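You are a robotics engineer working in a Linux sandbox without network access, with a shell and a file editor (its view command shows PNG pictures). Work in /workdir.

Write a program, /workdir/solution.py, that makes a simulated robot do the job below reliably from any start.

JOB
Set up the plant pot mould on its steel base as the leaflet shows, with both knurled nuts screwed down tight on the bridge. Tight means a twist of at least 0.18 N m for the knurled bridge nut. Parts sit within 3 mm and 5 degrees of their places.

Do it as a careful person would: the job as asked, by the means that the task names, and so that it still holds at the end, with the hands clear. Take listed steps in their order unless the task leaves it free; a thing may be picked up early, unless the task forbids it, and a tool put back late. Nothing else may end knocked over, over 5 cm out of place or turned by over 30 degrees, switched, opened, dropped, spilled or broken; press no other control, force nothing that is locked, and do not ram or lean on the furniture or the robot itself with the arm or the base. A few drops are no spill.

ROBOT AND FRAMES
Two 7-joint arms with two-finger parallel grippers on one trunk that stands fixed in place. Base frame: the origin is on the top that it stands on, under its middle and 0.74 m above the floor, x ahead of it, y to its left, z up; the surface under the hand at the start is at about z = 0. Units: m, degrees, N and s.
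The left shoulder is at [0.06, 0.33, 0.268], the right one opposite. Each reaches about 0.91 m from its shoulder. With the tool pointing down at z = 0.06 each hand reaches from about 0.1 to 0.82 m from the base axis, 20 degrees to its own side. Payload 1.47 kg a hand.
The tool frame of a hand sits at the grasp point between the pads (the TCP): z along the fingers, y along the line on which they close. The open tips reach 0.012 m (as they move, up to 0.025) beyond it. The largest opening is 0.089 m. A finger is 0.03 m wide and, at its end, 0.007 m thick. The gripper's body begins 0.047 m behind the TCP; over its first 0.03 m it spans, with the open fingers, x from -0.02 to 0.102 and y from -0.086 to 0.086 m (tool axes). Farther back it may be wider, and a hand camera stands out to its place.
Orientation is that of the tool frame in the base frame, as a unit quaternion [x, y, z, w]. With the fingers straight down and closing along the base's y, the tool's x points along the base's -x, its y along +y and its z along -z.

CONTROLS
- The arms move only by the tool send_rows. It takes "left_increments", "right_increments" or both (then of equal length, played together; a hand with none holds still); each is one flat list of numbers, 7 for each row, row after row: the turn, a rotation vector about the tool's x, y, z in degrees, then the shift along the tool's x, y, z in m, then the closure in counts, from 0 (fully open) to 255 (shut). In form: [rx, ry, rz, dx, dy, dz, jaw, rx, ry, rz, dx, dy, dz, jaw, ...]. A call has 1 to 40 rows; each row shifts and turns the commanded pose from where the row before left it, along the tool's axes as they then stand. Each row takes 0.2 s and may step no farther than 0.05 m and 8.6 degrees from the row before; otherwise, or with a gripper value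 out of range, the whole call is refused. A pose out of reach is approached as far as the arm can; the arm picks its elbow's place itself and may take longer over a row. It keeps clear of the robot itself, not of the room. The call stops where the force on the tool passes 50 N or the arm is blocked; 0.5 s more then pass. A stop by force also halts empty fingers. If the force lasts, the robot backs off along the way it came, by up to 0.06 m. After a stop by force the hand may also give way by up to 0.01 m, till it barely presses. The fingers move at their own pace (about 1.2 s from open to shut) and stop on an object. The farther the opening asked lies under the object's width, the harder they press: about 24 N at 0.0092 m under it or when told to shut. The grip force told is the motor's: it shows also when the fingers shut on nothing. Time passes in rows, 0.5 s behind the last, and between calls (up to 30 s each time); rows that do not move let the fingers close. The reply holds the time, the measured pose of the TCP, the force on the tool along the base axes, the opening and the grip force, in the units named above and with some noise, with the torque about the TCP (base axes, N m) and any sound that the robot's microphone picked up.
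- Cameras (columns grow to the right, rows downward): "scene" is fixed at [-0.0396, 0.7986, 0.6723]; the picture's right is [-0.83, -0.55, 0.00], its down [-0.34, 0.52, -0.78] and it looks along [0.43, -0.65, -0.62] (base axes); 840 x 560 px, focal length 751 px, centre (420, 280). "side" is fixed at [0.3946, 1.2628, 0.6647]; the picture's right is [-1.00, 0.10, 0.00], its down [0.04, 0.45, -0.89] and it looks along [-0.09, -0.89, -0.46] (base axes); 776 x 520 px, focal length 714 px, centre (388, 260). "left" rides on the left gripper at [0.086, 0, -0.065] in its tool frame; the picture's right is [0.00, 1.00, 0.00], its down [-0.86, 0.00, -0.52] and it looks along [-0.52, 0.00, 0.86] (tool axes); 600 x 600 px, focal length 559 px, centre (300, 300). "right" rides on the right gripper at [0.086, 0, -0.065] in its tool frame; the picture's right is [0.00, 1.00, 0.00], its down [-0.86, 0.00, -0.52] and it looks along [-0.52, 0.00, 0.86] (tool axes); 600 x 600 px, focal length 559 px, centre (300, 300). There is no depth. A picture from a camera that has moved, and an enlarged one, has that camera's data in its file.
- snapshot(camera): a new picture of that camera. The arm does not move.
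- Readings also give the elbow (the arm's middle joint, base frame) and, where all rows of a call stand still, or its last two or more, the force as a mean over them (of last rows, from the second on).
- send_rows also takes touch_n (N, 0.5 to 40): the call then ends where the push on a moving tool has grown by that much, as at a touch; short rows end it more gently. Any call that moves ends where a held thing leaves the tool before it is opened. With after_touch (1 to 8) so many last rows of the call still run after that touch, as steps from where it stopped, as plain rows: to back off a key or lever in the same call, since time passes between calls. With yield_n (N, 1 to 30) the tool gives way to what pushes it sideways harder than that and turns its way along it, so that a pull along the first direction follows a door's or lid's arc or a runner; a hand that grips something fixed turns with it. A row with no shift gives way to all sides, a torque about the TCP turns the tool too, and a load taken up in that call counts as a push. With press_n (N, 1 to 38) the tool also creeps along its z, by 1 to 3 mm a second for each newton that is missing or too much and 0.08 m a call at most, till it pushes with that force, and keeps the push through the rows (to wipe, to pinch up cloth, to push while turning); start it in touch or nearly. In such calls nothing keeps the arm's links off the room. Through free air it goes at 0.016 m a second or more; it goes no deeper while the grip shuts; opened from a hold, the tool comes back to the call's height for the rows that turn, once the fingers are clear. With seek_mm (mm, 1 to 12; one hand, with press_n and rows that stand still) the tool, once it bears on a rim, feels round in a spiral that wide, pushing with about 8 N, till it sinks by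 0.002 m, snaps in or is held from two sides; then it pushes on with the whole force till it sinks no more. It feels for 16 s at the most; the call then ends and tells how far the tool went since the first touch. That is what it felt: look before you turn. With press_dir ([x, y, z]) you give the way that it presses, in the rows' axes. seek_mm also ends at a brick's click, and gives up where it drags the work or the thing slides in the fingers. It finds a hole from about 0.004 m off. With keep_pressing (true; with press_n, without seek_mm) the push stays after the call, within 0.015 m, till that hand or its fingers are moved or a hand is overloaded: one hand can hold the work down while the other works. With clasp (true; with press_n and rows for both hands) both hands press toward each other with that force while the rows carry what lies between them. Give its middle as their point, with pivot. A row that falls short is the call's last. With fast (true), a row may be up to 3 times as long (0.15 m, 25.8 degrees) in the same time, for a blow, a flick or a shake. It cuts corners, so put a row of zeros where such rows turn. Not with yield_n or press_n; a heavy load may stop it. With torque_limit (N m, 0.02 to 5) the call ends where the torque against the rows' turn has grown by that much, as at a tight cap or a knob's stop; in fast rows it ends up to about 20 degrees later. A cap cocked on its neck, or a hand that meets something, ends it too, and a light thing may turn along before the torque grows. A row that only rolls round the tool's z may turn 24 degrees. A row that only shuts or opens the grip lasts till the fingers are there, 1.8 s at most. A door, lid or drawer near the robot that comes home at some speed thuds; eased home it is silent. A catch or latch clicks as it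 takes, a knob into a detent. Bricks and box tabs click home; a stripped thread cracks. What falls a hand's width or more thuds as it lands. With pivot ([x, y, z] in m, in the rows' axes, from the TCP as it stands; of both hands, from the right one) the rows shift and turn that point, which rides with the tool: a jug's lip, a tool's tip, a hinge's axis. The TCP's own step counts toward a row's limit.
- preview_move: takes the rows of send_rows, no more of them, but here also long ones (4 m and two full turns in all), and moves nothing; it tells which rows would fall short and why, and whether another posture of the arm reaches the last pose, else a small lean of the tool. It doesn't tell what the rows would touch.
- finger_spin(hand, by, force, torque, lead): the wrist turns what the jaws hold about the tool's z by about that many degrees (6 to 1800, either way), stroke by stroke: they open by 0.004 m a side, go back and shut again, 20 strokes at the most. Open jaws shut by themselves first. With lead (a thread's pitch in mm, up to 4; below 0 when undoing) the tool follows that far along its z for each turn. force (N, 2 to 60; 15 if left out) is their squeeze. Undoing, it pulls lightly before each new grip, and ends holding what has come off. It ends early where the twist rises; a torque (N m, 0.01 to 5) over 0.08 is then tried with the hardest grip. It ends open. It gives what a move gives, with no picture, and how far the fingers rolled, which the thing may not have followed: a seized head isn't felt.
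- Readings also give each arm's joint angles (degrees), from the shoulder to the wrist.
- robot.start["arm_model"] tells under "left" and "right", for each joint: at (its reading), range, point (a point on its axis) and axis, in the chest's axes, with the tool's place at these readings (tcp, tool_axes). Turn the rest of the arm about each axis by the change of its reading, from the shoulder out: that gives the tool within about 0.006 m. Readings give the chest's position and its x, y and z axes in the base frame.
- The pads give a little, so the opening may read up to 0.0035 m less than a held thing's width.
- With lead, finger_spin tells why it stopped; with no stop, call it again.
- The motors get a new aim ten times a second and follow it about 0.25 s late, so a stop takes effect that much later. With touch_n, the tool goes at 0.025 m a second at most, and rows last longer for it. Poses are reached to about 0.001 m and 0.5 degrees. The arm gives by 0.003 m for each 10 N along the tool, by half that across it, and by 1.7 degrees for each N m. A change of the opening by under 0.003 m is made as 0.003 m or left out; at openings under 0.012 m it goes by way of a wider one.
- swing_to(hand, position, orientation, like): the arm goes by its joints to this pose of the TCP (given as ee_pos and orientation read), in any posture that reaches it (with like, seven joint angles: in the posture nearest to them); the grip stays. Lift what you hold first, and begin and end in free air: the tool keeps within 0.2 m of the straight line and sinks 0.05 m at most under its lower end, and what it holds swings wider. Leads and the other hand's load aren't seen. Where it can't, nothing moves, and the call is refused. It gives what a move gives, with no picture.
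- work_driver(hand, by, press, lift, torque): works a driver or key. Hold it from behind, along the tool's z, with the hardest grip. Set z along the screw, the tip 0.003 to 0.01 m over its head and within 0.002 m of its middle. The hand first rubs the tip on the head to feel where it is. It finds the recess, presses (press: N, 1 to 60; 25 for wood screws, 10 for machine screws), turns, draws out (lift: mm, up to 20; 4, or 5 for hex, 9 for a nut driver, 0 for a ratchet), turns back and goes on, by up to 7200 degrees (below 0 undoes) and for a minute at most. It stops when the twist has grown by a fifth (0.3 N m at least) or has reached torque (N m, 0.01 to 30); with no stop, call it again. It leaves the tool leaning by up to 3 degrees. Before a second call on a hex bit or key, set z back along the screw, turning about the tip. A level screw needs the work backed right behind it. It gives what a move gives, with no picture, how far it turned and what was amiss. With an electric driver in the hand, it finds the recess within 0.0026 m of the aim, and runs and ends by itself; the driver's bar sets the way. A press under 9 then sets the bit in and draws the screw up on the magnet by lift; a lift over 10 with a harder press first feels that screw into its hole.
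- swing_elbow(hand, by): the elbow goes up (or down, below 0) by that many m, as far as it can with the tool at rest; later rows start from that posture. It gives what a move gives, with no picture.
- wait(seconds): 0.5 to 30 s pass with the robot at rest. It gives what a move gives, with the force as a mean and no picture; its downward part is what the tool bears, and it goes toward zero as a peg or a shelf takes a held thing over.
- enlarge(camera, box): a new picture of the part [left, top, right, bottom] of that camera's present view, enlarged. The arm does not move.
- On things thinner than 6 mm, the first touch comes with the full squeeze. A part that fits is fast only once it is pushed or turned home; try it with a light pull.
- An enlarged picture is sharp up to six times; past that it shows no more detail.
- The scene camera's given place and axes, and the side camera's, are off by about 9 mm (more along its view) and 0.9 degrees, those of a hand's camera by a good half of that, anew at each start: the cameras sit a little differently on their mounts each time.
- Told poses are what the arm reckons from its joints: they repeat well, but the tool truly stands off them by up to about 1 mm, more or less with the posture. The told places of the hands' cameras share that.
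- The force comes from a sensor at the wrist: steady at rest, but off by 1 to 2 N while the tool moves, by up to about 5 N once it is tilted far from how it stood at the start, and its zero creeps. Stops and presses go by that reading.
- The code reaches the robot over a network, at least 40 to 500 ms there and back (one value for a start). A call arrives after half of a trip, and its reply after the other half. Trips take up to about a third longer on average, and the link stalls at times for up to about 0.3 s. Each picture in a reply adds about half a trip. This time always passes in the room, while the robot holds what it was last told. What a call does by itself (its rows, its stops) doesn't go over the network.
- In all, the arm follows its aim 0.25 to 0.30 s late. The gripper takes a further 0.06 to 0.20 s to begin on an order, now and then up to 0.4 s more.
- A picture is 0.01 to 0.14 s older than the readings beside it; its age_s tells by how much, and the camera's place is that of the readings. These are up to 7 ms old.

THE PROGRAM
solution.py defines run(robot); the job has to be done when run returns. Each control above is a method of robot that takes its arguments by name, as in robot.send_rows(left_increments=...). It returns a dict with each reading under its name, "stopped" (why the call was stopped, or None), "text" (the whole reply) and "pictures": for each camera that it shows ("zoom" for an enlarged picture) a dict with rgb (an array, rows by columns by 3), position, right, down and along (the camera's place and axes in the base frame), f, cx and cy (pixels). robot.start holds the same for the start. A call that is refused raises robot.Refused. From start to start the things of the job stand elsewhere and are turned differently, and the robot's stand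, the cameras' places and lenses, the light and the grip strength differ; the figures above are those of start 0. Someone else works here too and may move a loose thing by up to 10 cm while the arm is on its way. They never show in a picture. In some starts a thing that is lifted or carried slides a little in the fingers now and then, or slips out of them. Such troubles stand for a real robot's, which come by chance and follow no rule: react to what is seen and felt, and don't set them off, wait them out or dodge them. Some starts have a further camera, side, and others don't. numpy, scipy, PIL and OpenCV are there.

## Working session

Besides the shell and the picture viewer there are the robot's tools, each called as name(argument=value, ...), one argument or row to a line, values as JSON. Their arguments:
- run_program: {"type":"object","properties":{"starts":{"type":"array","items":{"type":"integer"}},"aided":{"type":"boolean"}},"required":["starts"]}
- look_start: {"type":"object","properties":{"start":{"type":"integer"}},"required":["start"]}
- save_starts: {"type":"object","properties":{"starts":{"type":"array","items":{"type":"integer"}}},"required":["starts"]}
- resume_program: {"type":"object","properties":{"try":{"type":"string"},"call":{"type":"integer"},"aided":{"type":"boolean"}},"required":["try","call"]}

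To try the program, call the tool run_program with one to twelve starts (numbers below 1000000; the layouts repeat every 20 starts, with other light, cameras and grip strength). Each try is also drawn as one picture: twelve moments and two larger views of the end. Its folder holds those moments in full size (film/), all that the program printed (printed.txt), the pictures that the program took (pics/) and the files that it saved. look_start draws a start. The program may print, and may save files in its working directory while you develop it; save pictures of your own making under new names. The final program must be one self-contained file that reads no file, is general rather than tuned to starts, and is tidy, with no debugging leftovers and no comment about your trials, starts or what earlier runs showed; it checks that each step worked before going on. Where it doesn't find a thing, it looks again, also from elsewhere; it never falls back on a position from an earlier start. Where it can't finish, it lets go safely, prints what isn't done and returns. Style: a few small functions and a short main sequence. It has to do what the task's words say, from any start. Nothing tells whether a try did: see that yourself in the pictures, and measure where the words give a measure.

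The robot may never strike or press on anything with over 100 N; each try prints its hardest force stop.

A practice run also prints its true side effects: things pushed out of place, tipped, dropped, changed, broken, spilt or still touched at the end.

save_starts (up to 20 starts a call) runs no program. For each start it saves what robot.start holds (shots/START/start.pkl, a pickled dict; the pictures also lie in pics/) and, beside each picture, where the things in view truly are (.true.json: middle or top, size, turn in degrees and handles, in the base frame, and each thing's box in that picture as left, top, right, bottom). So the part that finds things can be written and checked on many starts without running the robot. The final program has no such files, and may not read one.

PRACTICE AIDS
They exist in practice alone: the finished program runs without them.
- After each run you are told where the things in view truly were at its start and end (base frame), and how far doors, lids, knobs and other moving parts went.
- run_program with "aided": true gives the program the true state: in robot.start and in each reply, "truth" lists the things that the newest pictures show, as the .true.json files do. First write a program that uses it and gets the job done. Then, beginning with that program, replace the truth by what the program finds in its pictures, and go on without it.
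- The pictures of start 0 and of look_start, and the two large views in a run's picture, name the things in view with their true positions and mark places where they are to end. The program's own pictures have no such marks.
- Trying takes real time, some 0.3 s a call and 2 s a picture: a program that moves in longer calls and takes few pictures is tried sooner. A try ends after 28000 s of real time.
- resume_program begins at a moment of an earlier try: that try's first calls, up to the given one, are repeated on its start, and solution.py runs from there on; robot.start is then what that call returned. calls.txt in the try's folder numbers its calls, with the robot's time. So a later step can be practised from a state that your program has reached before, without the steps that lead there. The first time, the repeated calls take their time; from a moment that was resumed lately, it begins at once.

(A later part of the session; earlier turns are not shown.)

```bash
cd /workdir; sed -n 331,800p src/d_task.py; cat src/z_dev.py; cat build.sh
```

```text
    for arm in bench.arms:
        seating = None
        for grasp in part.grasps:
            picking = bench.burden(arm, part.pose @ grasp, part)
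            if picking < np.inf and part is not bench.base and (seating is None or len(part.yaws) > 1):
                seating = min(bench.best_seat(arm, part, grasp)[0], 100)
            options.append((picking + (seating or 0), arm, grasp))
    burden, arm, grasp = min(options, key=lambda option: option[0])
    if burden == np.inf:
        raise Trouble(f"no hand can get at the {part.name}")
    return arm, grasp


def reach_for(bench, part, arm, grasp):
    """Bring the open fingers round a part, looking at it on the way."""
    bench.go_to(arm, arm.clear(part.pose @ grasp))
    arm.set_gap(opening_for(part.width))
    for height in (apply(part.pose, part.shape.cloud)[:, 2].max() + 0.035, None):
        locate(bench, arm.look(), part)
        T = at_rest(part, part.pose, bench.others(part)) @ grasp
        if arm.lower(T @ rise(T[2, 3] - height) if height else T) > 2 * MM:
            raise Trouble(f"the hand met something on its way to the {part.name}")


def best_stance(part, grasp, width):
    """The most upright way in which a part held like this can be set down without the hand touching the board."""
    hand = hand_shape(opening_for(width))
    ups = TILTS[:, 2, :3]
    room = (hand.corners @ ups.T).min(0) - (apply(inv(grasp), part.shape.corners) @ ups.T).min(0)
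    return part.resting(TILTS[np.argmax(ups @ grasp[2, :3] + np.minimum(room / MM, 1.6) * 100)] @ inv(grasp))


def put_down(bench, arm):
    """Set the held part on the board, as upright as the grip allows."""
    part, grasp = arm.load, arm.grasp
    stance = best_stance(part, grasp, arm.width)
    stances = sorted((spin(yaw) @ stance for yaw in ROUND), key=lambda T: norm(turn_of(inv(T) @ part.taken_at)))
    spot = bench.free_spot(part, stances, part.taken_at, lambda T: bench.burden(arm, T @ grasp, part, width=arm.width) < 3)
    bench.go_to(arm, arm.clear(spot @ grasp))
    if arm.lower(rise(-6 * MM) @ spot @ grasp, touch=5) > 12 * MM:
        survey(bench)
        raise Trouble(f"something is in the way of putting the {part.name} down")
    arm.release()


def turning_grasps(part):
    """All ways to grip a part from above as it lies, as (cost, grasp, width); those that right it best cost least."""
    for point, closings, width in GRIPS[part.name]:
        hand = hand_shape(opening_for(width * MM))
        for closing, roll, aside, depth in itertools.product(closings, range(0, 360, 5), (0, 6, -6, 11, -11), (4, 7, 10)):
            tips = pose(np.array(point) * MM, closing) @ pose(turn=(0, roll, 0)) @ pose((aside * MM, 0, depth * MM))
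            grasp = tips @ rise(-tip_reach(width * MM))
            slant = tilt_of(part.pose @ grasp @ DOWN)
            if slant < 68 and hand.gaps(apply(inv(grasp), part.shape.cloud)).min() > 2 * MM:
                lean = np.radians(tilt_of(best_stance(part, grasp, width * MM))) * part.middle[2]
                hold = (aside / 6) ** 2 + 20 / depth + (point[0] / 30) ** 2
                yield (lean / 0.005) ** 4 + (slant / 45) ** 2 + hold, grasp, width * MM


def turn_over(bench, part):
    """Take a part as it lies, turn it as far toward upright as one grip allows, and set it on a free spot."""
    options = []
    for cost, grasp, width in sorted(turning_grasps(part), key=lambda option: option[0]):
        if options and cost > min(option[0] for option in options):
            break
        burdens = [(bench.burden(arm, part.pose @ grasp, part, width=width), arm) for arm in bench.arms]
        options += [(cost + burden, arm, grasp, width) for burden, arm in burdens if burden < np.inf]
    if not options:
        raise Trouble(f"no hand can get at the {part.name}")
    _, arm, grasp, width = min(options, key=lambda option: option[0])
    T = part.pose @ grasp
    bench.go_to(arm, arm.clear(T @ rise(-0.04)))
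    arm.set_gap(opening_for(width))
    if arm.lower(T @ rise(-0.04)) or arm.lower(T) > 2 * MM:
        raise Trouble(f"the hand met something on its way to the {part.name}")
    arm.take(part, grasp, width)
    put_down(bench, arm)
    if not examine(bench, part, part.pose):
        raise Trouble(f"the {part.name} isn't where it was put")


def stand_up(bench, part):
    """See to it that a part stands upright where a hand can take it."""
    for _ in range(5):
        if bench.stands(part) and any(bench.burden(arm, part.pose @ grasp, part) < 10
                                      for arm in bench.arms for grasp in part.grasps):
            return
        turn_over(bench, part)
    raise Trouble(f"the {part.name} won't stand")


def draw_base_near(bench):
    """Slide the empty base by its pin toward where both hands reach it: along the board, as it may catch on its edge."""
    base, obstacles, shift = bench.base, bench.obstacles(bench.base), np.eye(4)

    def room(shift):
        return base.shape.gaps(apply(inv(shift @ base.pose), obstacles)).min()
    for y in np.linspace(0, -base.pose[1, 3], 40):
        if bench.handy(shift @ base.pose, 0.01) or room(pose((0, y, 0))) < min(0.008, room(np.eye(4)) - MM):
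            break
        shift = pose((0, y, 0))
    if abs(shift[1, 3]) > 0.012:
        arm, grasp = choose_grasp(bench, base)
        reach_for(bench, base, arm, grasp)
        arm.set_gap(0)
        arm.lower(shift @ arm.aim, step=0.005, touch=16)
        base.pose = arm.pose @ inv(grasp)
        arm.release()
        survey(bench)


def take_aim(bench, arm):
    """See how the held part lies in the fingers and where the base is."""
    view = arm.look()
    arm.grasp = in_hand(view, arm.load, arm.grasp, [bench.base])
    arm.load.pose = view.tool @ inv(arm.grasp)
    locate(bench, view, bench.base)


def thread_catches(arm):
    """Give the held nut a first turn under a light push; tells whether it then holds against a pull."""
    arm.move(arm.aim @ inv(arm.grasp) @ spin(-90) @ arm.grasp, press_n=4)
    start = arm.pose
    arm.move(rise(5 * MM) @ arm.aim, step=MM, touch_n=5)
    return distance(start, arm.pose) < 2 * MM


def insert(bench, arm, nudge):
    """One try at bringing the held part into a seat, aiming off by the nudge (mm); tells whether it went in."""
    part = arm.load
    burden, seat = bench.best_seat(arm, part, arm.grasp)
    if burden == np.inf:
        raise Trouble(f"the {part.name} has to be taken another way")

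    def tool_at(offset):
        return bench.base.pose @ seat @ pose(np.array(offset) * MM) @ arm.grasp
    bench.go_to(arm, tool_at(WAY_IN[part.name][0]))
    for offset in WAY_IN[part.name][1:]:
        take_aim(bench, arm)
        if arm.lower(tool_at(offset)):
            return False
    take_aim(bench, arm)
    arm.lower(tool_at((*nudge, offset[2] - 2)))
    arm.lower(tool_at((*nudge, -5)), step=0.002, touch=6)
    if part.name == "nut":
        return thread_catches(arm)
    home = tool_at((0, 0, 2.5))[2, 3]
    if arm.pose[2, 3] > home:
        arm.move(arm.aim, press_n=10, seek_mm=3)
    return arm.pose[2, 3] < home


def carry_over(bench, part):
    """Pick a part up and leave it in a seat; returns the arm."""
    stand_up(bench, part)
    arm, grasp = choose_grasp(bench, part)
    reach_for(bench, part, arm, grasp)
    arm.take(part, grasp, part.width)
    if not any(insert(bench, arm, nudge) for nudge in ((0, 0), (0, 0), (1.5, 0), (-1.5, 0), (0, 1.5), (0, -1.5))):
        raise Trouble(f"the {part.name} doesn't go in")
    arm.release()
    return arm


def screw_down(bench, nut):
    """Spin a started nut down till it is tight; returns the arm."""
    holds = [(arm, arm.facing(upright(nut.pose) @ nut.grasps[0])) for arm in bench.arms]
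    arm, T = min(holds, key=lambda hold: bench.burden(*hold, nut, (0, 45, 90, 135)))
    reach_for(bench, nut, arm, inv(upright(nut.pose)) @ T)
    for _ in range(3):
        reply = arm.read(arm.robot.finger_spin(hand=arm.side, by=1200, force=15, torque=0.3, lead=1.25))
        arm.aim = arm.pose
        if "rose to the torque" in reply["text"]:
            arm.release()
            nut.pose = nut.pose @ rise(-THREAD)
            return arm
        if reply["stopped"]:
            break
    raise Trouble("the nut doesn't come tight")


def mount(bench, part):
    """Put a part in its place on the base, and see that it sits there."""
    if part.name != "nut" or not bench.seated(part):
        arm = carry_over(bench, part)
    if part.name == "nut":
        arm = screw_down(bench, part)
    view = arm.look()
    locate(bench, view, bench.base)
    locate(bench, view, part)
    number, seat, error = bench.nearest_seat(part)
    if distance(error, np.eye(4)) > 2.5 * MM or tilt_of(error) > 4:
        raise Trouble(f"the {part.name} doesn't sit right")
    bench.base.shape.join(part.shape, seat)
    bench.loose.remove(part)
    bench.setbacks.clear()
    del bench.seats[part.name][number]


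def empty_hands(bench):
    for arm in bench.arms:
        if arm.load:
            put_down(bench, arm)


def get_ready(bench):
    """From any state: the cameras known, the hands empty, everything found and the base at a good place."""
    for arm in bench.arms:
        if not arm.calibrated:
            calibrate(bench, arm)
    empty_hands(bench)
    survey(bench)
    if len(bench.seats["half"]) == 2 and not bench.handy(bench.base.pose):
        draw_base_near(bench)


def run(robot):
    bench = Bench(robot)
    for _ in range(20):
        try:
            get_ready(bench)
            while bench.loose:
                mount(bench, bench.loose[0])
            break
        except Trouble as why:
            print(f"Looking again: {why}.")
            bench.setbacks.append(bench.errand)
            bench.loose[0].pose = None
    try:
        empty_hands(bench)
        for arm in bench.arms:
            bench.park(arm)
    except Trouble as why:
        print(f"The hands aren't clear: {why}.")
    print("Not done: " + ", ".join(part.name for part in bench.loose) if bench.loose else "The mould is set up.")


# ---- dev logging
import pickle as _pk, time as _time, functools as _ft
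np.set_printoptions(precision=2, suppress=True, linewidth=200)
_LOG = open("log.txt", "w")
_state = {"n": 0, "clock": 0, "t0": _time.time(), "calls": 0}
_print = print
def _log(*a):
    _print(f"[{_state['clock']:.0f}s {_time.time() - _state['t0']:.0f}r]", *a, file=_LOG, flush=True)
class _Enough(Exception): pass
_said, _LIMIT = [], 11
def print(*a):
    _log("## SAY", *a)
    _print(f"[{_state['clock']:.0f}s]", *a)
    if str(a[0]).startswith("Looking"):
        _said.append(a[0])
        if "in the fingers" not in a[0] and _said.count(a[0]) >= 4 or len(_said) > _LIMIT: raise _Enough
_run = run
def run(robot):
    try: _run(robot)
    except _Enough: _print("dev: gave up")
_K = np.array([1000, 1000, 1000, 1, 1, 1])
def _f(T):
    u = upright(T)
    return f"{(T[:3, 3] * 1000).round(1)} yaw {turn_of(u)[2]:.1f} tilt {turn_of(T @ inv(u))[:2].round(2)}"
_vi = View.__init__
def _vinit(self, picture, arm):
    _vi(self, picture, arm); _state["n"] += 1; self.n = _state["n"]; self.rgb = picture["rgb"]; self.im = self.rgb[:, :, ::-1].copy(); self.k = 0
    _log(f"view {self.n} {arm.side} tool {_f(arm.pose @ DOWN)} gap {arm.gap * 1000:.1f}")
    _pk.dump(dict(picture={k: v for k, v in picture.items() if k != "rgb"}, png=cv2.imencode(".png", self.im)[1], tool=arm.pose, gap=arm.gap, side=arm.side, mount=arm.mount), open(f"v{self.n:03d}.pkl", "wb"))
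    cv2.imwrite(f"v{self.n:03d}.jpg", self.im)
View.__init__ = _vinit
_FITS = []
def _mark(v, thing, T, others, **more):
    P, off, w, _ = v.matches(thing.shape, T, MM, others)
    col = [(0, 255, 0), (0, 255, 255), (255, 255, 0), (255, 0, 255)][v.k % 4]; v.k += 1
    for u, wi in zip(v.pixels(P), w):
        cv2.circle(v.im, tuple((u * 16).round().astype(int)), 20, col if wi > 0.2 else (0, 0, 255), -1, cv2.LINE_AA, 4)
    cv2.imwrite(f"v{v.n:03d}.jpg", v.im)
    _FITS.append(dict(view=v.n, name=thing.name, T=T, others=[(o.name, o.pose) for o in others], solids=len(thing.shape.solids), **more))
    _pk.dump(_FITS, open("fits.pkl", "wb"))
_fit = fit
def fit(views, shape, expected, leeway, others=(), reach=2 * MM, pivot=np.eye(4)):
    T, share = _fit(views, shape, expected, leeway, others, reach, pivot)
    _log(f"      fit v{views[-1].n} {_f(T)} share {share:.2f} moved {twist_of(inv(expected) @ T) * _K}")
    return T, share
_settle = settle
def settle(view, thing, T, others):
    q, U = _settle(view, thing, T, others)
    _log(f"   settle v{view.n} {thing.name} q {q:.2f} {_f(U)} by {(twist_of(inv(T) @ U) * _K).round(1)}")
    if q > 0.25: _mark(view, thing, U, others, expected=T, q=q)
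    return q, U
_find = find
def find(bench, thing, *a):
    r = _find(bench, thing, *a)
    _log("#  find", thing.name, _f(thing.pose) if r else "NOT FOUND")
    return r
_in_hand = in_hand
def in_hand(view, part, grasp, others):
    g = _in_hand(view, part, grasp, others)
    _log("#  hold", f"v{view.n}", part.name, (twist_of(g @ inv(_state.get("nominal", grasp))) * _K).round(1), "in tool", (twist_of(inv(g) @ _state.get("nominal", grasp)) * _K).round(1))
    _mark(view, part, view.tool @ inv(g), others, expected=view.tool @ inv(grasp), held=True)
    return g
_take = Arm.take
def _tk(self, part, grasp, width):
    _state["nominal"] = grasp; _log("## take", part.name, self.side, width); _take(self, part, grasp, width)
_lie = lie_of
def lie_of(views, thing, place, others):
    q, T = _lie(views, thing, place, others)
    _log("## lie", f"v{views[0].n}", thing.name, f"q {q:.2f}", "middle", (apply(T, thing.middle) * 1000).round(1), "up", T[2, :3].round(2), f"tilt {tilt_of(T):.0f} lowest {thing.shape.lowest(T) * 1000:.1f}")
    for v in views: _mark(v, thing, T, others, expected=T, q=q)
    return q, T
_fs = Bench.free_spot
def _fsw(self, thing, *a):
    T = _fs(self, thing, *a); _log("## spot", thing.name, (T[:3, 3] * 1000).round(), f"tilt {tilt_of(T):.0f}"); return T
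Bench.free_spot = _fsw
Arm.take = _tk
_insert = insert
def insert(bench, arm, nudge):
    r = _insert(bench, arm, nudge)
    arm.load.pose = arm.pose @ inv(arm.grasp)
    _log("## in", arm.load.name, r, nudge, (twist_of(bench.nearest_seat(arm.load)[2]) * _K).round(1))
    if not r: _print("insert failed", arm.load.name, nudge)
    return r
_ns = Bench.nearest_seat
def _nsw(self, part):
    r = _ns(self, part)
    if distance(r[2], np.eye(4)) < 0.02: _log("#  seat error", part.name, (twist_of(r[2]) * _K).round(1))
    return r
Bench.nearest_seat = _nsw
_cal = calibrate
def calibrate(bench, arm):
    m = arm.mount; _cal(bench, arm); _log("## mount", arm.side, (twist_of(inv(m) @ arm.mount) * _K).round(2))
_read = Arm.read
def _rd(self, reply):
    _state["clock"] = reply["clock"]; s = self.side
    T = pose(reply[s + "_ee_pos"]); T[:3, :3] = Rotation.from_quat(reply[s + "_orientation"]).as_matrix()
    extra = [l for l in reply["text"].splitlines() if not l.startswith(("clock", "left_", "right_", "chest")) and "joints allow" not in l]
    _log(f"  {s} at {_f(T @ DOWN)} F {np.array(reply[s + '_contact_force'])} gap {reply[s + '_finger_gap'] * 1000:.1f} J {np.round(reply[s + '_joint angles']).astype(int).tolist()} {str(extra)[:300] if extra else ''}")
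    return _read(self, reply)
Arm.read = _rd
#!/bin/bash
cd /workdir
cat src/a_geometry.py src/b_vision.py src/c_arm.py src/d_task.py > solution.py
if [ "$1" != final ]; then cat src/z_dev.py >> solution.py; fi
if [ -n "$2" ]; then cat "$2" >> solution.py; fi
python3 -m py_compile solution.py && wc -l solution.py
```

```bash
cd /workdir; grep "## " runs/039_start24/log.txt | head -60; grep -v "  fit v\|settle\|#  find" runs/039_start24/log.txt | awk -F'[[s]' '$2>=385 && $2<=470' | cut -c1-330
```

```text
[47s 33r] ## mount left [-4.66 -1.68 -6.94  0.44 -0.1  -0.06]
[96s 69r] ## mount right [ 0.31  3.35 -9.03  0.06 -0.08 -0.05]
[227s 194r] ## take half left 0.058
[233s 199r] ## SAY Looking again: the half isn't in the fingers.
[283s 258r] ## lie v31 half q 0.74 middle [271.4 311.3  32.2] up [-0.  0.  1.] tilt 0 lowest 9.4
[374s 326r] ## take half left 0.058
[390s 341r] ## SAY Looking again: the half isn't in the fingers.
[447s 406r] ## lie v46 half q 0.16 middle [280.1 -81.2  32.5] up [ 1.   -0.04 -0.02] tilt 91 lowest -0.4
[479s 436r] ## lie v49 half q 0.80 middle [113.7 200.5  34.5] up [-0.78 -0.63  0.  ] tilt 90 lowest -0.2
[524s 473r] ## take half right 0.036000000000000004
[525s 478r] ## spot half [329. 194.  27.] tilt 35
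[540s 494r] ## SAY Looking again: the half isn't in the fingers.
[604s 569r] ## lie v56 half q 0.89 middle [133.8 273.9  33.7] up [ 0.01 -0.   -1.  ] tilt 180 lowest 0.3
[711s 669r] ## lie v65 half q 0.91 middle [134.  274.   33.5] up [ 0.01 -0.   -1.  ] tilt 180 lowest 0.1
[744s 693r] ## SAY Looking again: the hand met something on its way to the half.
[807s 768r] ## lie v72 half q 0.91 middle [133.9 274.   33.5] up [ 0.01 -0.   -1.  ] tilt 180 lowest 0.1
[918s 869r] ## lie v81 half q 0.90 middle [133.8 274.1  33.6] up [ 0.01  0.   -1.  ] tilt 180 lowest 0.2
[951s 891r] ## SAY Looking again: the hand met something on its way to the half.
[1012s 964r] ## lie v88 half q 0.89 middle [133.8 274.   33.2] up [ 0. -0. -1.] tilt 180 lowest -0.2
[1119s 1065r] ## lie v97 half q 0.92 middle [133.8 273.7  33.1] up [ 0.01 -0.   -1.  ] tilt 180 lowest -0.3
[1143s 1083r] ## SAY Looking again: the right arm can't swing to [0.09 0.21 0.27]: it found no way there; nothing moved.
[1201s 1151r] ## lie v104 half q 0.89 middle [134.1 274.   33.7] up [ 0.01  0.   -1.  ] tilt 180 lowest 0.3
[1309s 1253r] ## lie v113 half q 0.90 middle [134.  274.   33.5] up [ 0.01 -0.   -1.  ] tilt 180 lowest 0.1
[1334s 1272r] ## SAY Looking again: the right arm can't swing to [0.09 0.22 0.27]: it found no way there; nothing moved.
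[1388s 1338r] ## lie v120 half q 0.90 middle [133.9 274.   33.4] up [ 0.01  0.   -1.  ] tilt 180 lowest -0.0
[1499s 1446r] ## lie v129 half q 0.91 middle [133.9 274.   33.5] up [ 0.  0. -1.] tilt 180 lowest 0.2
[1525s 1468r] ## SAY Looking again: the right arm can't swing to [0.09 0.22 0.27]: it found no way there; nothing moved.
[1582s 1540r] ## lie v136 half q 0.89 middle [134.  274.1  33.4] up [ 0.01  0.   -1.  ] tilt 180 lowest -0.0
[1610s 1559r] ## SAY Looking again: the right arm can't swing to [0.09 0.22 0.27]: it found no way there; nothing moved.
[1668s 1634r] ## lie v143 half q 0.86 middle [133.8 273.8  33.3] up [ 0. -0. -1.] tilt 180 lowest -0.1
[1705s 1657r] ## SAY Looking again: the hand met something on its way to the half.
[1766s 1728r] ## lie v150 half q 0.89 middle [134.  273.9  33.3] up [ 0. -0. -1.] tilt 180 lowest -0.0
[1791s 1747r] ## SAY Looking again: the right arm can't swing to [0.09 0.22 0.27]: it found no way there; nothing moved.
[386s 339r]   left at [166.6 124.4 202. ] yaw -170.4 tilt [0.18 0.59] F [-0.2  0.1  0.4] gap 11.5 J [-10, -86, 48, 155, 49, 103, 18] ['heard: thud', 'stopped in row 5 (left hand): the held thing left the tool; the commanded pose is now the measured one']
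[388s 340r]   left at [166.8 124.4 202. ] yaw -170.4 tilt [0.18 0.59] F [0.2 0.  0.5] gap 25.1 J [-10, -86, 48, 155, 49, 103, 18] 
[390s 341r]   left at [165.9 125.3 242.4] yaw -170.4 tilt [0.18 0.59] F [0.1 0.1 0.2] gap 25.1 J [-12, -82, 42, 149, 43, 106, 18] 
[390s 341r] ## SAY Looking again: the half isn't in the fingers.
[391s 341r]   left at [165.7 125.  270.3] yaw -170.4 tilt [0.08 0.47] F [-0.1  0.3  0.3] gap 25.1 J [-14, -80, 39, 145, 40, 108, 18] 
[393s 343r]   left at [469.8 420.1 330. ] yaw 179.9 tilt [ 0.11 -0.  ] F [0.2 0.1 0.3] gap 25.1 J [-12, -12, 0, 113, 0, 79, -12] 
[395s 344r]   left at [469.7 420.1 329.9] yaw 179.9 tilt [ 0.11 -0.  ] F [ 0.2 -0.1  0.5] gap 88.7 J [-12, -12, 0, 113, 0, 79, -12] 
[396s 344r]   left at [469.7 420.1 329.9] yaw 179.9 tilt [ 0.11 -0.  ] F [0.2 0.  0.3] gap 88.7 J [-12, -12, 0, 113, 0, 79, -12] 
[396s 345r] view 42 left tool [469.7 420.1 329.9] yaw 179.9 tilt [ 0.11 -0.  ] gap 88.7
[398s 346r]   left at [470.3 180.8 330. ] yaw 179.9 tilt [ 0.11 -0.11] F [0.3 0.  0.3] gap 88.7 J [20, -8, 0, 109, 0, 79, 20] 
[399s 347r]   left at [470.4 181.  329.9] yaw 179.9 tilt [ 0.11 -0.  ] F [ 0.3 -0.2  0.5] gap 88.7 J [20, -8, 0, 109, 0, 79, 20] 
[399s 347r] view 43 left tool [470.4 181.  329.9] yaw 179.9 tilt [ 0.11 -0.  ] gap 88.7
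[401s 349r]   left at [362.5 543.7 330.2] yaw -145.3 tilt [-0.  0.] F [ 0.4 -0.2  0.4] gap 88.7 J [-34, -21, -1, 121, 0, 80, 0] 
[403s 350r]   right at [ 470.4 -151.   329.7] yaw -179.9 tilt [-0.    0.11] F [ 0.6  0.5 -1.1] gap 88.7 J [22, -6, 2, 107, 0, 79, 23] 
[404s 350r]   right at [ 470.3 -151.   329.8] yaw -179.9 tilt [-0.    0.11] F [ 0.6  0.6 -1.1] gap 88.7 J [22, -6, 2, 107, 0, 79, 23] 
[404s 351r] view 44 right tool [ 470.3 -151.   329.8] yaw -179.9 tilt [-0.    0.11] gap 88.7
[406s 352r]   right at [469.8  60.  329.7] yaw -179.9 tilt [-0.11  0.11] F [ 0.2  0.4 -1.5] gap 88.7 J [43, 18, 0, 77, 0, 85, 44] 
[407s 352r]   right at [470.1  58.1 329.7] yaw -179.9 tilt [-0.    0.11] F [ 0.5  0.5 -1.2] gap 88.7 J [43, 18, 0, 77, 0, 85, 43] 
[407s 353r] view 45 right tool [470.1  58.1 329.7] yaw -179.9 tilt [-0.    0.11] gap 88.7
[429s 383r]   right at [ 430.3 -329.4  330.2] yaw -179.9 tilt [-0.11  0.11] F [ 0.6  0.4 -1.2] gap 88.7 J [0, -21, 0, 121, 0, 80, 0] 
[433s 385r]   left at [288.5 -71.  270.2] yaw -120.4 tilt [0.2  0.11] F [ 0.4 -0.1  0.4] gap 88.7 J [54, -3, 6, 113, 0, 70, 120] 
[434s 386r]   left at [288.  -71.3 270. ] yaw -120.5 tilt [0.14 0.21] F [0.1 0.2 0.4] gap 71.9 J [54, -3, 6, 113, 0, 70, 120] 
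[436s 386r]   left at [288.3 -71.9 172.7] yaw -120.4 tilt [0.14 0.21] F [ 0.3 -0.1  0.5] gap 71.9 J [53, 2, 7, 124, 0, 54, 120] 
[437s 387r]   left at [288.  -71.8 172.8] yaw -120.4 tilt [0.14 0.21] F [ 0.1 -0.1  0.3] gap 71.9 J [53, 2, 7, 124, 0, 54, 120] 
[437s 388r] view 46 left tool [288.  -71.8 172.8] yaw -120.4 tilt [0.14 0.21] gap 71.9
[441s 389r]   left at [288.3 -71.8 172.2] yaw 119.6 tilt [-0.06 -0.1 ] F [0.2 0.2 0.2] gap 71.9 J [49, 2, 11, 124, 0, 54, 0] 
[442s 390r]   left at [288.7 -71.6 172. ] yaw 119.7 tilt [-0.06 -0.1 ] F [0.3 0.1 0.2] gap 71.9 J [49, 2, 11, 124, 0, 54, 0] 
[442s 391r] view 47 left tool [288.7 -71.6 172. ] yaw 119.7 tilt [-0.06 -0.1 ] gap 71.9
[446s 393r]   left at [288.8 -71.5 172.4] yaw -0.5 tilt [-0.11  0.12] F [0.4 0.  0.3] gap 71.9 J [45, 2, 16, 124, -1, 54, -120] 
[447s 393r]   left at [288.5 -71.7 172.4] yaw -0.2 tilt [-0.11  0.11] F [0.2 0.  0.1] gap 71.9 J [45, 2, 16, 124, -1, 54, -119] 
[447s 394r] view 48 left tool [288.5 -71.7 172.4] yaw -0.2 tilt [-0.11  0.11] gap 71.9
[447s 406r] ## lie v46 half q 0.16 middle [280.1 -81.2  32.5] up [ 1.   -0.04 -0.02] tilt 91 lowest -0.4
[460s 412r]   left at [287.8 -70.9 270. ] yaw -0.7 tilt [-0.23 -0.34] F [0.4 0.  0.1] gap 71.9 J [44, -3, 16, 114, 1, 69, -121] 
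[466s 415r]   left at [140.4 155.4 270. ] yaw -125.2 tilt [18.18  8.25] F [0.3 0.1 0.3] gap 71.9 J [61, -40, 3, 142, 1, 97, 118] 
[466s 415r]   left at [140.4 155.4 269.9] yaw -125.2 tilt [18.18  8.25] F [0.2 0.1 0.3] gap 71.9 J [61, -40, 3, 142, 1, 97, 118] 
[468s 416r]   left at [139.7 155.9 163.8] yaw -125.2 tilt [18.38  8.36] F [-0.1  0.2 -0.1] gap 71.9 J [61, -35, 4, 157, 2, 78, 118] 
[469s 416r]   left at [139.7 155.6 164.2] yaw -125.2 tilt [18.18  8.25] F [0.2 0.2 0.4] gap 71.9 J [61, -36, 4, 157, 2, 78, 118] 
[469s 417r] view 49 left tool [139.7 155.6 164.2] yaw -125.2 tilt [18.18  8.25] gap 71.9
```

```bash
cd /workdir; cat dev/drop.py; cat dev/resume.py; cat dev/cases.py; cat dev/ed.py; ls dev
```

```text
# dev: drop parts on purpose during their first lifts
_rng = np.random.default_rng(int(_time.time() * 1e6) % 2 ** 31)
_DROPS = {"half": 1, "collar": 1, "core": 3, "bridge": 2, "nut": 2}
_ins = insert
def insert(bench, arm, nudge):
    part = arm.load
    part.drops = getattr(part, "drops", 0) + 1
    if part.drops <= _DROPS[part.name] and arm.pose[2, 3] < 0.12:
        lean = _rng.choice([0, 10, 30])
        a, b = _rng.uniform(0, 6.28, 2)
        arm.move(rise(_rng.uniform(0.07, 0.13)) @ arm.aim @ pose(turn=(lean * np.cos(a) * 0.5, lean * np.sin(a), 0)))
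        _log("## DROP", part.name, _f(arm.pose @ DOWN))
        arm.load, part.pose, arm.closure = None, None, round(255 * (1 - min(1, (arm.gap + 0.02) / WIDEST)))
        arm.send([3 * np.cos(b), 3 * np.sin(b), 0, 0.012 * np.cos(a), 0.012 * np.sin(a), 0, arm.closure] * 3)
        arm.aim = arm.pose
        raise Trouble(f"dev: the {part.name} isn't in the fingers")
    return _ins(bench, arm, nudge)
_mount = mount
def mount(bench, part):
    if part.name != "nut": return _mount(bench, part)
    if not bench.seated(part): carry_over(bench, part)
    number, seat, error = bench.nearest_seat(part)
    bench.base.shape.join(part.shape, seat @ rise(0.005)); bench.loose.remove(part); del bench.seats[part.name][number]
_LIMIT = 24


def resumed(robot, folder, mounted=0):
    """dev: a Bench for a resumed run"""
    import glob
    first = _pk.load(open("/workdir/shots/0/start.pkl", "rb"))
    now = dict(robot.start)
    for k in ("arm_model", "pictures"):
        robot.start[k] = first[k]
    bench = Bench(robot)
    for f in sorted(glob.glob(f"/workdir/runs/{folder}/v*.pkl"))[:40]:
        d = _pk.load(open(f, "rb"))
        bench.arms[d["side"] == "right"].mount = d["mount"]
    for arm in bench.arms:
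        arm.calibrated = True
        arm.closure = round(255 * (1 - arm.gap / WIDEST))
    if mounted:
        F = _pk.load(open(f"/workdir/runs/{folder}/fits.pkl", "rb"))
        last, k = {}, 0
        for f in F:
            if f.get("held"): continue
            while f["name"] == "base" and len(bench.base.shape.solids) < f["solids"] and k < mounted:
                part = bench.loose[0]; k += 1
                bench.base.pose, part.pose = last["base"], last[part.name]
                number, seat, error = bench.nearest_seat(part)
                bench.base.shape.join(part.shape, seat)
                bench.loose.remove(part)
                del bench.seats[part.name][number]
            if f["name"] == "base" or f["T"][2, 3] > (0.05 if f["name"] == "bridge" else 0.015): last[f["name"]] = f["T"]
        bench.base.pose = last["base"]
        bench.base.keep_way_round()
    return bench


_CASES = {184: ("034_start21", 0, 2), 444: ("030_start14", 3, 4), 1108: ("030_start9", 4, 5)}
def _run(robot):
    folder, mounted, until = _CASES[min(_CASES, key=lambda t: abs(t - robot.start["clock"]))]
    bench = resumed(robot, folder, mounted)
    for _ in range(6):
        try:
            get_ready(bench)
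            while len(bench.loose) > 7 - until:
                mount(bench, bench.loose[0])
            break
        except Trouble as why:
            print(f"Looking again: {why}.")
            bench.setbacks.append(bench.errand); bench.loose[0].pose = None
    print("left:", [p.name for p in bench.loose])
def sub(f,a,b,n=1):
    f='/workdir/src/'+{'a':'a_geometry','b':'b_vision','c':'c_arm','d':'d_task','z':'z_dev'}[f]+'.py'
    s=open(f).read(); assert s.count(a)==n,(f,a,s.count(a)); open(f,'w').write(s.replace(a,b))
def between(f,a,b,new):
    f='/workdir/src/'+{'a':'a_geometry','b':'b_vision','c':'c_arm','d':'d_task','z':'z_dev'}[f]+'.py'
    s=open(f).read(); assert s.count(a)==1,(f,a,s.count(a)); i=s.index(a); j=s.index(b,i) if b else len(s); open(f,'w').write(s[:i]+new+s[j:])
a.png
b.png
b1.png
b2.png
cases.py
dims.py
dims2.py
drop.py
ed.py
exp.py
exp_drag.py
exp_nut.py
exp_seek.py
fixL.npy
geo.py
lib0.py
m0.png
m1.png
mont.py
nuts.png
o1.txt
o2.txt
off.py
resume.py
src_012
src_015
src_016
src_023
src_030
src_033
t1.py
t10.py
t11.py
t12.py
t13.py
t14.py
t2.py
t20.py
t21.py
t22.py
t23.py
t24.py
t25.py
t26.py
t27.py
t28.py
t29.py
t3.py
t30.py
t31.py
t32.py
t33.py
t34.py
t35.py
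t36.py
t37.py
t38.py
t39.py
t4.py
t40.py
t5.py
t6.py
t7.py
t8.py
t9.py
topple.py
v1.py
z1.py
z2.py
z3.py
z4.py
z5.py
```

```bash
cd /workdir; grep -v "  fit v\|settle\|#  find" runs/039_start24/log.txt | awk -F'[[s]' '($2>=360 && $2<=387) || ($2>=500 && $2<=545) || ($2>=720 && $2<=745)' | cut -c1-360
```

```text
[361s 317r]   left at [274.1 311.1 269.5] yaw 19.2 tilt [ 0.15 -0.21] F [ 0.1 -0.2  0.5] gap 88.7 J [8, -55, -2, 152, -1, 83, -154] 
[362s 318r]   left at [273.9 311.4 270.5] yaw 19.2 tilt [ 0.15 -0.21] F [0.2 0.  0.5] gap 72.8 J [8, -55, -2, 152, -1, 84, -154] 
[363s 318r]   left at [273.9 311.4 270.6] yaw 19.2 tilt [ 0.15 -0.21] F [0.2 0.1 0.5] gap 72.8 J [8, -55, -2, 152, -1, 84, -154] 
[363s 319r] view 40 left tool [273.9 311.4 270.6] yaw 19.2 tilt [ 0.15 -0.21] gap 72.8
[371s 323r]   left at [271.1 311.2  99.2] yaw 19.3 tilt [-0.26  0.19] F [0.2 0.2 0.6] gap 72.8 J [8, -46, -4, 176, -3, 50, -154] 
[372s 323r]   left at [271.2 311.2  99.2] yaw 19.3 tilt [-0.25  0.07] F [0.1 0.1 0.5] gap 72.8 J [8, -46, -4, 176, -3, 50, -154] 
[372s 324r] view 41 left tool [271.2 311.2  99.2] yaw 19.3 tilt [-0.25  0.07] gap 72.8
[374s 326r]   left at [271.6 310.8  65.9] yaw 19.2 tilt [0.21 0.15] F [ 0.1 -0.1  0.5] gap 72.8 J [8, -38, -4, 179, -4, 39, -153] 
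[374s 326r] ## take half left 0.058
[376s 328r]   left at [271.6 310.8  65.9] yaw 19.2 tilt [0.23 0.04] F [0.  0.  0.8] gap 58.0 J [8, -38, -4, 179, -4, 39, -153] 
[378s 330r]   left at [271.9 310.5 202.2] yaw 19.2 tilt [0.21 0.15] F [ 0.2  0.  -0.8] gap 58.0 J [8, -56, -2, 163, -2, 73, -154] 
[380s 332r]   left at [267.3 267.6 201.5] yaw 53.1 tilt [0.31 0.41] F [ 0.2  0.3 -0.8] gap 58.0 J [3, -55, 12, 162, 10, 73, -120] 
[381s 334r]   left at [254.3 225.8 201.3] yaw 87.2 tilt [0.01 0.32] F [ 0.2  0.  -0.7] gap 58.0 J [-1, -58, 25, 161, 21, 76, -86] 
[383s 335r]   left at [232.7 187.4 201.6] yaw 121.4 tilt [-0.19  0.37] F [ 0.2  0.1 -0.6] gap 58.0 J [-6, -65, 36, 159, 32, 82, -52] 
[384s 337r]   left at [203.1 152.7 201.9] yaw 155.6 tilt [-0.13  0.5 ] F [ 0.5  0.2 -0.6] gap 58.0 J [-9, -74, 44, 157, 42, 92, -18] 
[386s 339r]   left at [166.6 124.4 202. ] yaw -170.4 tilt [0.18 0.59] F [-0.2  0.1  0.4] gap 11.5 J [-10, -86, 48, 155, 49, 103, 18] ['heard: thud', 'stopped in row 5 (left hand): the held thing left the tool; the commanded pose is now the measured one']
[505s 461r]   left at [139.9 156.2 270.5] yaw -5.5 tilt [18.14  8.01] F [0.2 0.2 0.3] gap 71.9 J [115, -52, -35, 141, -17, 103, -90] 
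[508s 463r]   left at [510.2 330.4 330.4] yaw -179.8 tilt [-0.    0.23] F [0.2 0.1 0.6] gap 71.9 J [2, -6, -2, 106, 0, 80, 0] 
[513s 466r]   right at [156.  228.1 270.1] yaw 110.2 tilt [-17.81  34.92] F [ 0.2  0.6 -1.3] gap 88.7 J [66, 53, 4, 36, 26, 120, 147] 
[514s 467r]   right at [156.1 228.1 270. ] yaw 110.2 tilt [-17.81  34.92] F [ 0.2  0.6 -1.3] gap 50.8 J [66, 53, 4, 36, 26, 120, 147] 
[522s 472r]   right at [156.3 228.5  99.5] yaw 110.2 tilt [-17.81  34.92] F [ 0.6  0.6 -1.3] gap 50.8 J [70, 52, -1, 63, 26, 95, 134] 
[524s 473r]   right at [133.9 217.4  68.6] yaw 110.3 tilt [-17.85  34.92] F [ 0.2  1.  -1.4] gap 50.8 J [72, 50, -1, 72, 26, 88, 132] 
[524s 473r] ## take half right 0.036000000000000004
[525s 474r]   right at [134.4 217.5  68.9] yaw 110.3 tilt [-17.85  34.92] F [ 1.2  0.7 -0.5] gap 32.5 J [71, 50, -1, 72, 26, 88, 132] 
[525s 478r] ## spot half [329. 194.  27.] tilt 35
[531s 485r]   right at [134.1 216.7 213.3] yaw 110.3 tilt [-17.85  34.92] F [ 0.6  0.7 -2.7] gap 32.5 J [70, 42, 0, 62, 26, 105, 140] 
[533s 487r]   right at [123.3 239.3 219.8] yaw 133.8 tilt [-6.46 40.69] F [ 0.2  0.6 -2.2] gap 32.5 J [65, 36, 6, 73, 32, 92, 112] ['right hand out of reach, approached as far as the arm can: row 5 (row 5: the arm would meet the other arm; short by 0.006 m and 8.0 degrees)']
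[534s 489r]   right at [126.  254.4 218.3] yaw 154.2 tilt [ 3.98 43.68] F [ 2.6 -9.  -1.5] gap 32.5 J [60, 32, 10, 82, 37, 81, 85] ['right hand out of reach, approached as far as the arm can: row 5 (row 5: the arm would meet the other arm; short by 0.005 m and 7.0 degrees)', 'the left upper arm leant on something, up to 4 N']
[535s 490r]   right at [126.  254.5 218.4] yaw 154.6 tilt [ 4.06 43.63] F [ 1.9 -9.5 -1.7] gap 32.5 J [60, 32, 10, 82, 37, 81, 84] ['right hand out of reach, approached as far as the arm can: row 1 (row 1: the arm would meet the other arm; short by 0.005 m and 7.0 degrees)', 'the left upper arm leant on something, up to 5 N']
[537s 492r]   right at [161.8 270.9 209.6] yaw -174.8 tilt [26.91 33.39] F [-0.2  0.  -1. ] gap 0.0 J [57, 21, 13, 103, 48, 53, 35] ['the left upper arm leant on something, up to 7 N', 'stopped in row 6 (right hand): the held thing left the tool; the commanded pose is now the measured one']
[538s 493r]   right at [161.8 271.  209.6] yaw -174.8 tilt [26.91 33.39] F [-0.3  0.  -0.9] gap 13.9 J [57, 21, 13, 103, 48, 52, 35] 
[540s 494r]   right at [183.1 253.6 238.6] yaw -175.0 tilt [26.94 33.36] F [-0.3  0.3 -1. ] gap 13.9 J [55, 17, 12, 103, 46, 58, 36] 
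[540s 494r] ## SAY Looking again: the half isn't in the fingers.
[541s 494r]   right at [183.  253.6 270.4] yaw -174.8 tilt [26.8  33.28] F [-0.5  0.3 -1.1] gap 13.9 J [55, 15, 12, 101, 45, 61, 39] 
[543s 496r]   right at [ 430.1 -329.2  330.3] yaw 179.9 tilt [-0.11  0.  ] F [ 0.5  0.9 -0.8] gap 13.9 J [0, -21, 0, 121, 0, 80, 0] 
[545s 497r]   left at [470.  419.6 329.9] yaw -179.9 tilt [-0.    0.23] F [ 0.4 -0.1  0.5] gap 71.9 J [-12, -11, -1, 112, 0, 79, -12] 
[733s 686r]   left at [213.9 239.6 270.6] yaw 29.5 tilt [20.06 34.54] F [0.  0.4 0.2] gap 71.9 J [55, -25, -21, 134, -4, 110, -112] 
[735s 688r]   left at [183.4 325.2 269.8] yaw 48.0 tilt [-33.81  30.28] F [0.4 0.1 0.4] gap 71.9 J [-29, -37, 0, 146, 15, 114, -161] 
[736s 689r]   left at [183.4 325.2 269.8] yaw 48.0 tilt [-33.71  30.33] F [0.3 0.1 0.4] gap 49.9 J [-29, -37, 0, 146, 15, 114, -161] 
[744s 693r]   left at [182.9 324.6  98.1] yaw 48.0 tilt [-33.85  30.38] F [0.3 0.3 0.4] gap 49.9 J [-28, -18, 1, 164, 16, 78, -168] ["left hand out of reach, approached as far as the arm can: row 10 (row 10: the arm would meet the robot's body; short by 0.014 m and 0.0 degrees)"]
[744s 693r] ## SAY Looking again: the hand met something on its way to the half.
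```

```bash
cd /workdir; grep "find base\|settle.*base" runs/039_start24/log.txt | cut -c1-200 | awk 'NR<=40'; grep "find base" runs/039_start24/log.txt | cut -c1-200 | tail -12
```

```text
[120s 99r]    settle v16 base q 0.72 [187.6 140.    8.9] yaw 99.1 tilt [-0.21  0.27] by [ 0.4  2.4 -0.1  0.3  0.2 -0.9]
[120s 99r]    settle v18 base q 0.69 [186.3 139.1   9. ] yaw 99.3 tilt [0.11 0.33] by [-1.1 -1.1 -0.   0.3 -0.2 -0.7]
[120s 99r]    settle v16 base q 0.17 [200.  144.8   9. ] yaw 108.0 tilt [0.06 0.05] by [-0.2  0.1 -0.   0.  -0.1  0. ]
[120s 99r]    settle v18 base q 0.16 [195.1 139.9   8.9] yaw 92.0 tilt [ 0.02 -0.04] by [-0.1 -0.1 -0.1 -0.  -0.   0. ]
[120s 100r]    settle v18 base q 0.10 [165.  139.9   8.9] yaw 80.0 tilt [ 0.11 -0.03] by [-0.1 -0.  -0.1 -0.  -0.1  0. ]
[120s 100r]    settle v16 base q 0.17 [210.1 139.5   9. ] yaw 80.1 tilt [0.22 0.01] by [-0.5 -0.2  0.   0.  -0.2  0.1]
[120s 100r] #  find base [187.6 140.    8.9] yaw 99.1 tilt [-0.21  0.27]
[158s 132r]    settle v19 base q 0.72 [187.9 137.8   9.7] yaw 99.6 tilt [-0.33 -0.05] by [-2.2  0.1  0.8 -0.3  0.2  0.5]
[164s 137r]    settle v20 base q 0.67 [187.7 138.    9.7] yaw 99.6 tilt [-0.53  0.  ] by [ 0.2  0.1 -0.   0.1  0.2 -0. ]
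[197s 172r]    settle v22 base q 0.70 [189.8 135.    9.2] yaw 99.0 tilt [-0.14  0.1 ] by [ 0.   0.2  0.2  0.1  0.1 -0. ]
[197s 172r]    settle v24 base q 0.69 [187.9 133.7   9. ] yaw 99.3 tilt [0.08 0.41] by [-1.   2.3 -0.   0.4 -0.1  0.3]
[197s 172r]    settle v22 base q 0.22 [193.5 137.    8.7] yaw 103.5 tilt [ 0.17 -0.  ] by [-1.   7.1 -0.3 -0.  -0.2 -3.5]
[197s 173r]    settle v22 base q 0.17 [204.  140.1   8.9] yaw 112.1 tilt [-0.05 -0.13] by [ 2.6  5.4 -0.1 -0.1  0.1 -2.9]
[197s 173r]    settle v22 base q 0.15 [210.  135.1   8.9] yaw 82.9 tilt [-0.04  0.  ] by [ 0.1  0.  -0.1 -0.   0.  -0.1]
[197s 173r]    settle v24 base q 0.10 [170.1 130.1   9. ] yaw 79.0 tilt [0.01 0.01] by [ 0.1 -0.  -0.   0.  -0.  -0. ]
[197s 173r]    settle v22 base q 0.18 [177.2 131.5   9.2] yaw 101.1 tilt [0.2  0.08] by [ 6.6  6.5 -3.3  0.4  0.1  0.8]
[197s 174r]    settle v24 base q 0.66 [187.8 133.7   8.9] yaw 99.3 tilt [0.1  0.41] by [ 6.8 -4.3 -3.6  0.8  0.2 -1. ]
[197s 174r] #  find base [189.8 135.    9.2] yaw 99.0 tilt [-0.14  0.1 ]
[251s 219r]    settle v28 base q 0.70 [189.8 134.7   9.2] yaw 99.0 tilt [-0.13  0.1 ] by [-0.2  0.3  0.2  0.1  0.1  0. ]
[251s 220r]    settle v30 base q 0.74 [187.8 133.7   9.1] yaw 99.2 tilt [0.06 0.44] by [-1.   2.4  0.1  0.4 -0.1  0.2]
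[251s 220r]    settle v28 base q 0.20 [204.9 139.7   9.1] yaw 111.1 tilt [ 0.13 -0.05] by [-0.2  0.2  0.1 -0.1 -0.1  0.1]
[251s 220r]    settle v30 base q 0.17 [204.9 134.6   9. ] yaw 87.0 tilt [ 0.12 -0.05] by [-0.4  0.1 -0.  -0.  -0.1  0. ]
[251s 220r]    settle v28 base q 0.15 [210.  135.    8.9] yaw 83.0 tilt [0.   0.04] by [ 0.  -0.  -0.1  0.   0.  -0. ]
[251s 220r]    settle v30 base q 0.18 [209.7 140.1   9. ] yaw 115.9 tilt [-0.06  0.12] by [-1.9 -4.3 -0.   0.1  0.   0.9]
[251s 221r]    settle v28 base q 0.72 [189.7 134.7   9.2] yaw 99.0 tilt [-0.19  0.18] by [-0.2  0.2  0.   0.1  0.   0. ]
[251s 221r]    settle v30 base q 0.73 [187.7 133.7   9.1] yaw 99.2 tilt [0.07 0.44] by [-1.   2.3 -0.1  0.3 -0.3  0.2]
[251s 221r] #  find base [187.8 133.7   9.1] yaw 99.2 tilt [0.06 0.44]
[303s 270r]    settle v34 base q 0.73 [189.5 132.5   9.7] yaw 99.5 tilt [-0.3  -0.01] by [-1.4 -1.5  0.6 -0.4  0.4  0.3]
[310s 276r]    settle v35 base q 0.67 [189.3 132.8   9.7] yaw 99.5 tilt [-0.48  0.08] by [ 0.3  0.1  0.   0.1  0.2 -0. ]
[344s 307r]    settle v39 base q 0.76 [188.8 128.9   9. ] yaw 99.4 tilt [0.08 0.41] by [-0.9  1.4 -0.   0.4 -0.1  0.4]
[344s 308r]    settle v37 base q 0.69 [190.3 130.    8.8] yaw 99.1 tilt [-0.01  0.08] by [-0.  -0.3 -0.2  0.1 -0.   0.1]
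[344s 308r]    settle v39 base q 0.20 [198.5 129.7   9. ] yaw 93.1 tilt [ 0.13 -0.06] by [-0.1  6.5 -0.  -0.1 -0.1  2.1]
[344s 308r]    settle v37 base q 0.23 [199.5 133.9   8.8] yaw 108.4 tilt [ 0.02 -0.31] by [ 1.   5.5 -0.2 -0.3  0.1 -2.6]
[344s 309r]    settle v39 base q 0.16 [171.5 128.4   8.9] yaw 86.9 tilt [-0.19  0.19] by [-1.4 -1.7 -0.1  0.2  0.2  3.9]
[344s 309r]    settle v37 base q 0.17 [202.8 129.3   9. ] yaw 86.4 tilt [0.03 0.  ] by [-1.   2.1 -0.   0.  -0.   3.4]
[344s 309r]    settle v37 base q 0.10 [186.4 121.9   8.9] yaw 100.5 tilt [0.54 0.01] by [-0.2 -0.1 -3.1  0.  -0.1  0. ]
[344s 309r]    settle v39 base q 0.76 [188.7 128.9   9. ] yaw 99.4 tilt [0.07 0.42] by [ 6.2 -3.6 -3.1  0.5  0.3 -1. ]
[344s 309r] #  find base [188.8 128.9   9. ] yaw 99.4 tilt [0.08 0.41]
[407s 362r]    settle v43 base q 0.75 [190.4 130.    8.9] yaw 99.0 tilt [-0.12  0.12] by [-0.  -0.4 -0.1  0.1  0.1  0. ]
[407s 362r]    settle v45 base q 0.72 [189.4 128.9   9.2] yaw 99.2 tilt [0.15 0.13] by [-1.   0.7  0.2  0.1 -0.2  0.2]
[670s 623r] #  find base [192.2 124.1   8.9] yaw 99.5 tilt [-0.18  0.24]
[764s 719r] #  find base [192.1 124.    9.1] yaw 99.4 tilt [-0.21  0.29]
[876s 823r] #  find base [192.4 121.3   9. ] yaw 99.4 tilt [-0.18  0.26]
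[970s 914r] #  find base [192.6 121.4   8.9] yaw 99.5 tilt [-0.25  0.33]
[1077s 1018r] #  find base [192.6 116.6   9.2] yaw 99.9 tilt [0.03 0.37]
[1159s 1105r] #  find base [192.5 116.6   9.1] yaw 99.9 tilt [0.06 0.39]
[1266s 1206r] #  find base [194.8 114.8   9.2] yaw 99.8 tilt [-0.19  0.06]
[1347s 1292r] #  find base [194.1 114.9   9. ] yaw 99.5 tilt [-0.15  0.31]
[1455s 1394r] #  find base [193.7 112.    9.2] yaw 100.0 tilt [0.01 0.4 ]
[1540s 1490r] #  find base [193.3 112.2   9.2] yaw 99.9 tilt [0.16 0.44]
[1625s 1583r] #  find base [193.1 112.4   9.3] yaw 99.9 tilt [0.15 0.45]
[1724s 1681r] #  find base [193.3 112.1   9.3] yaw 100.0 tilt [0.11 0.45]
```

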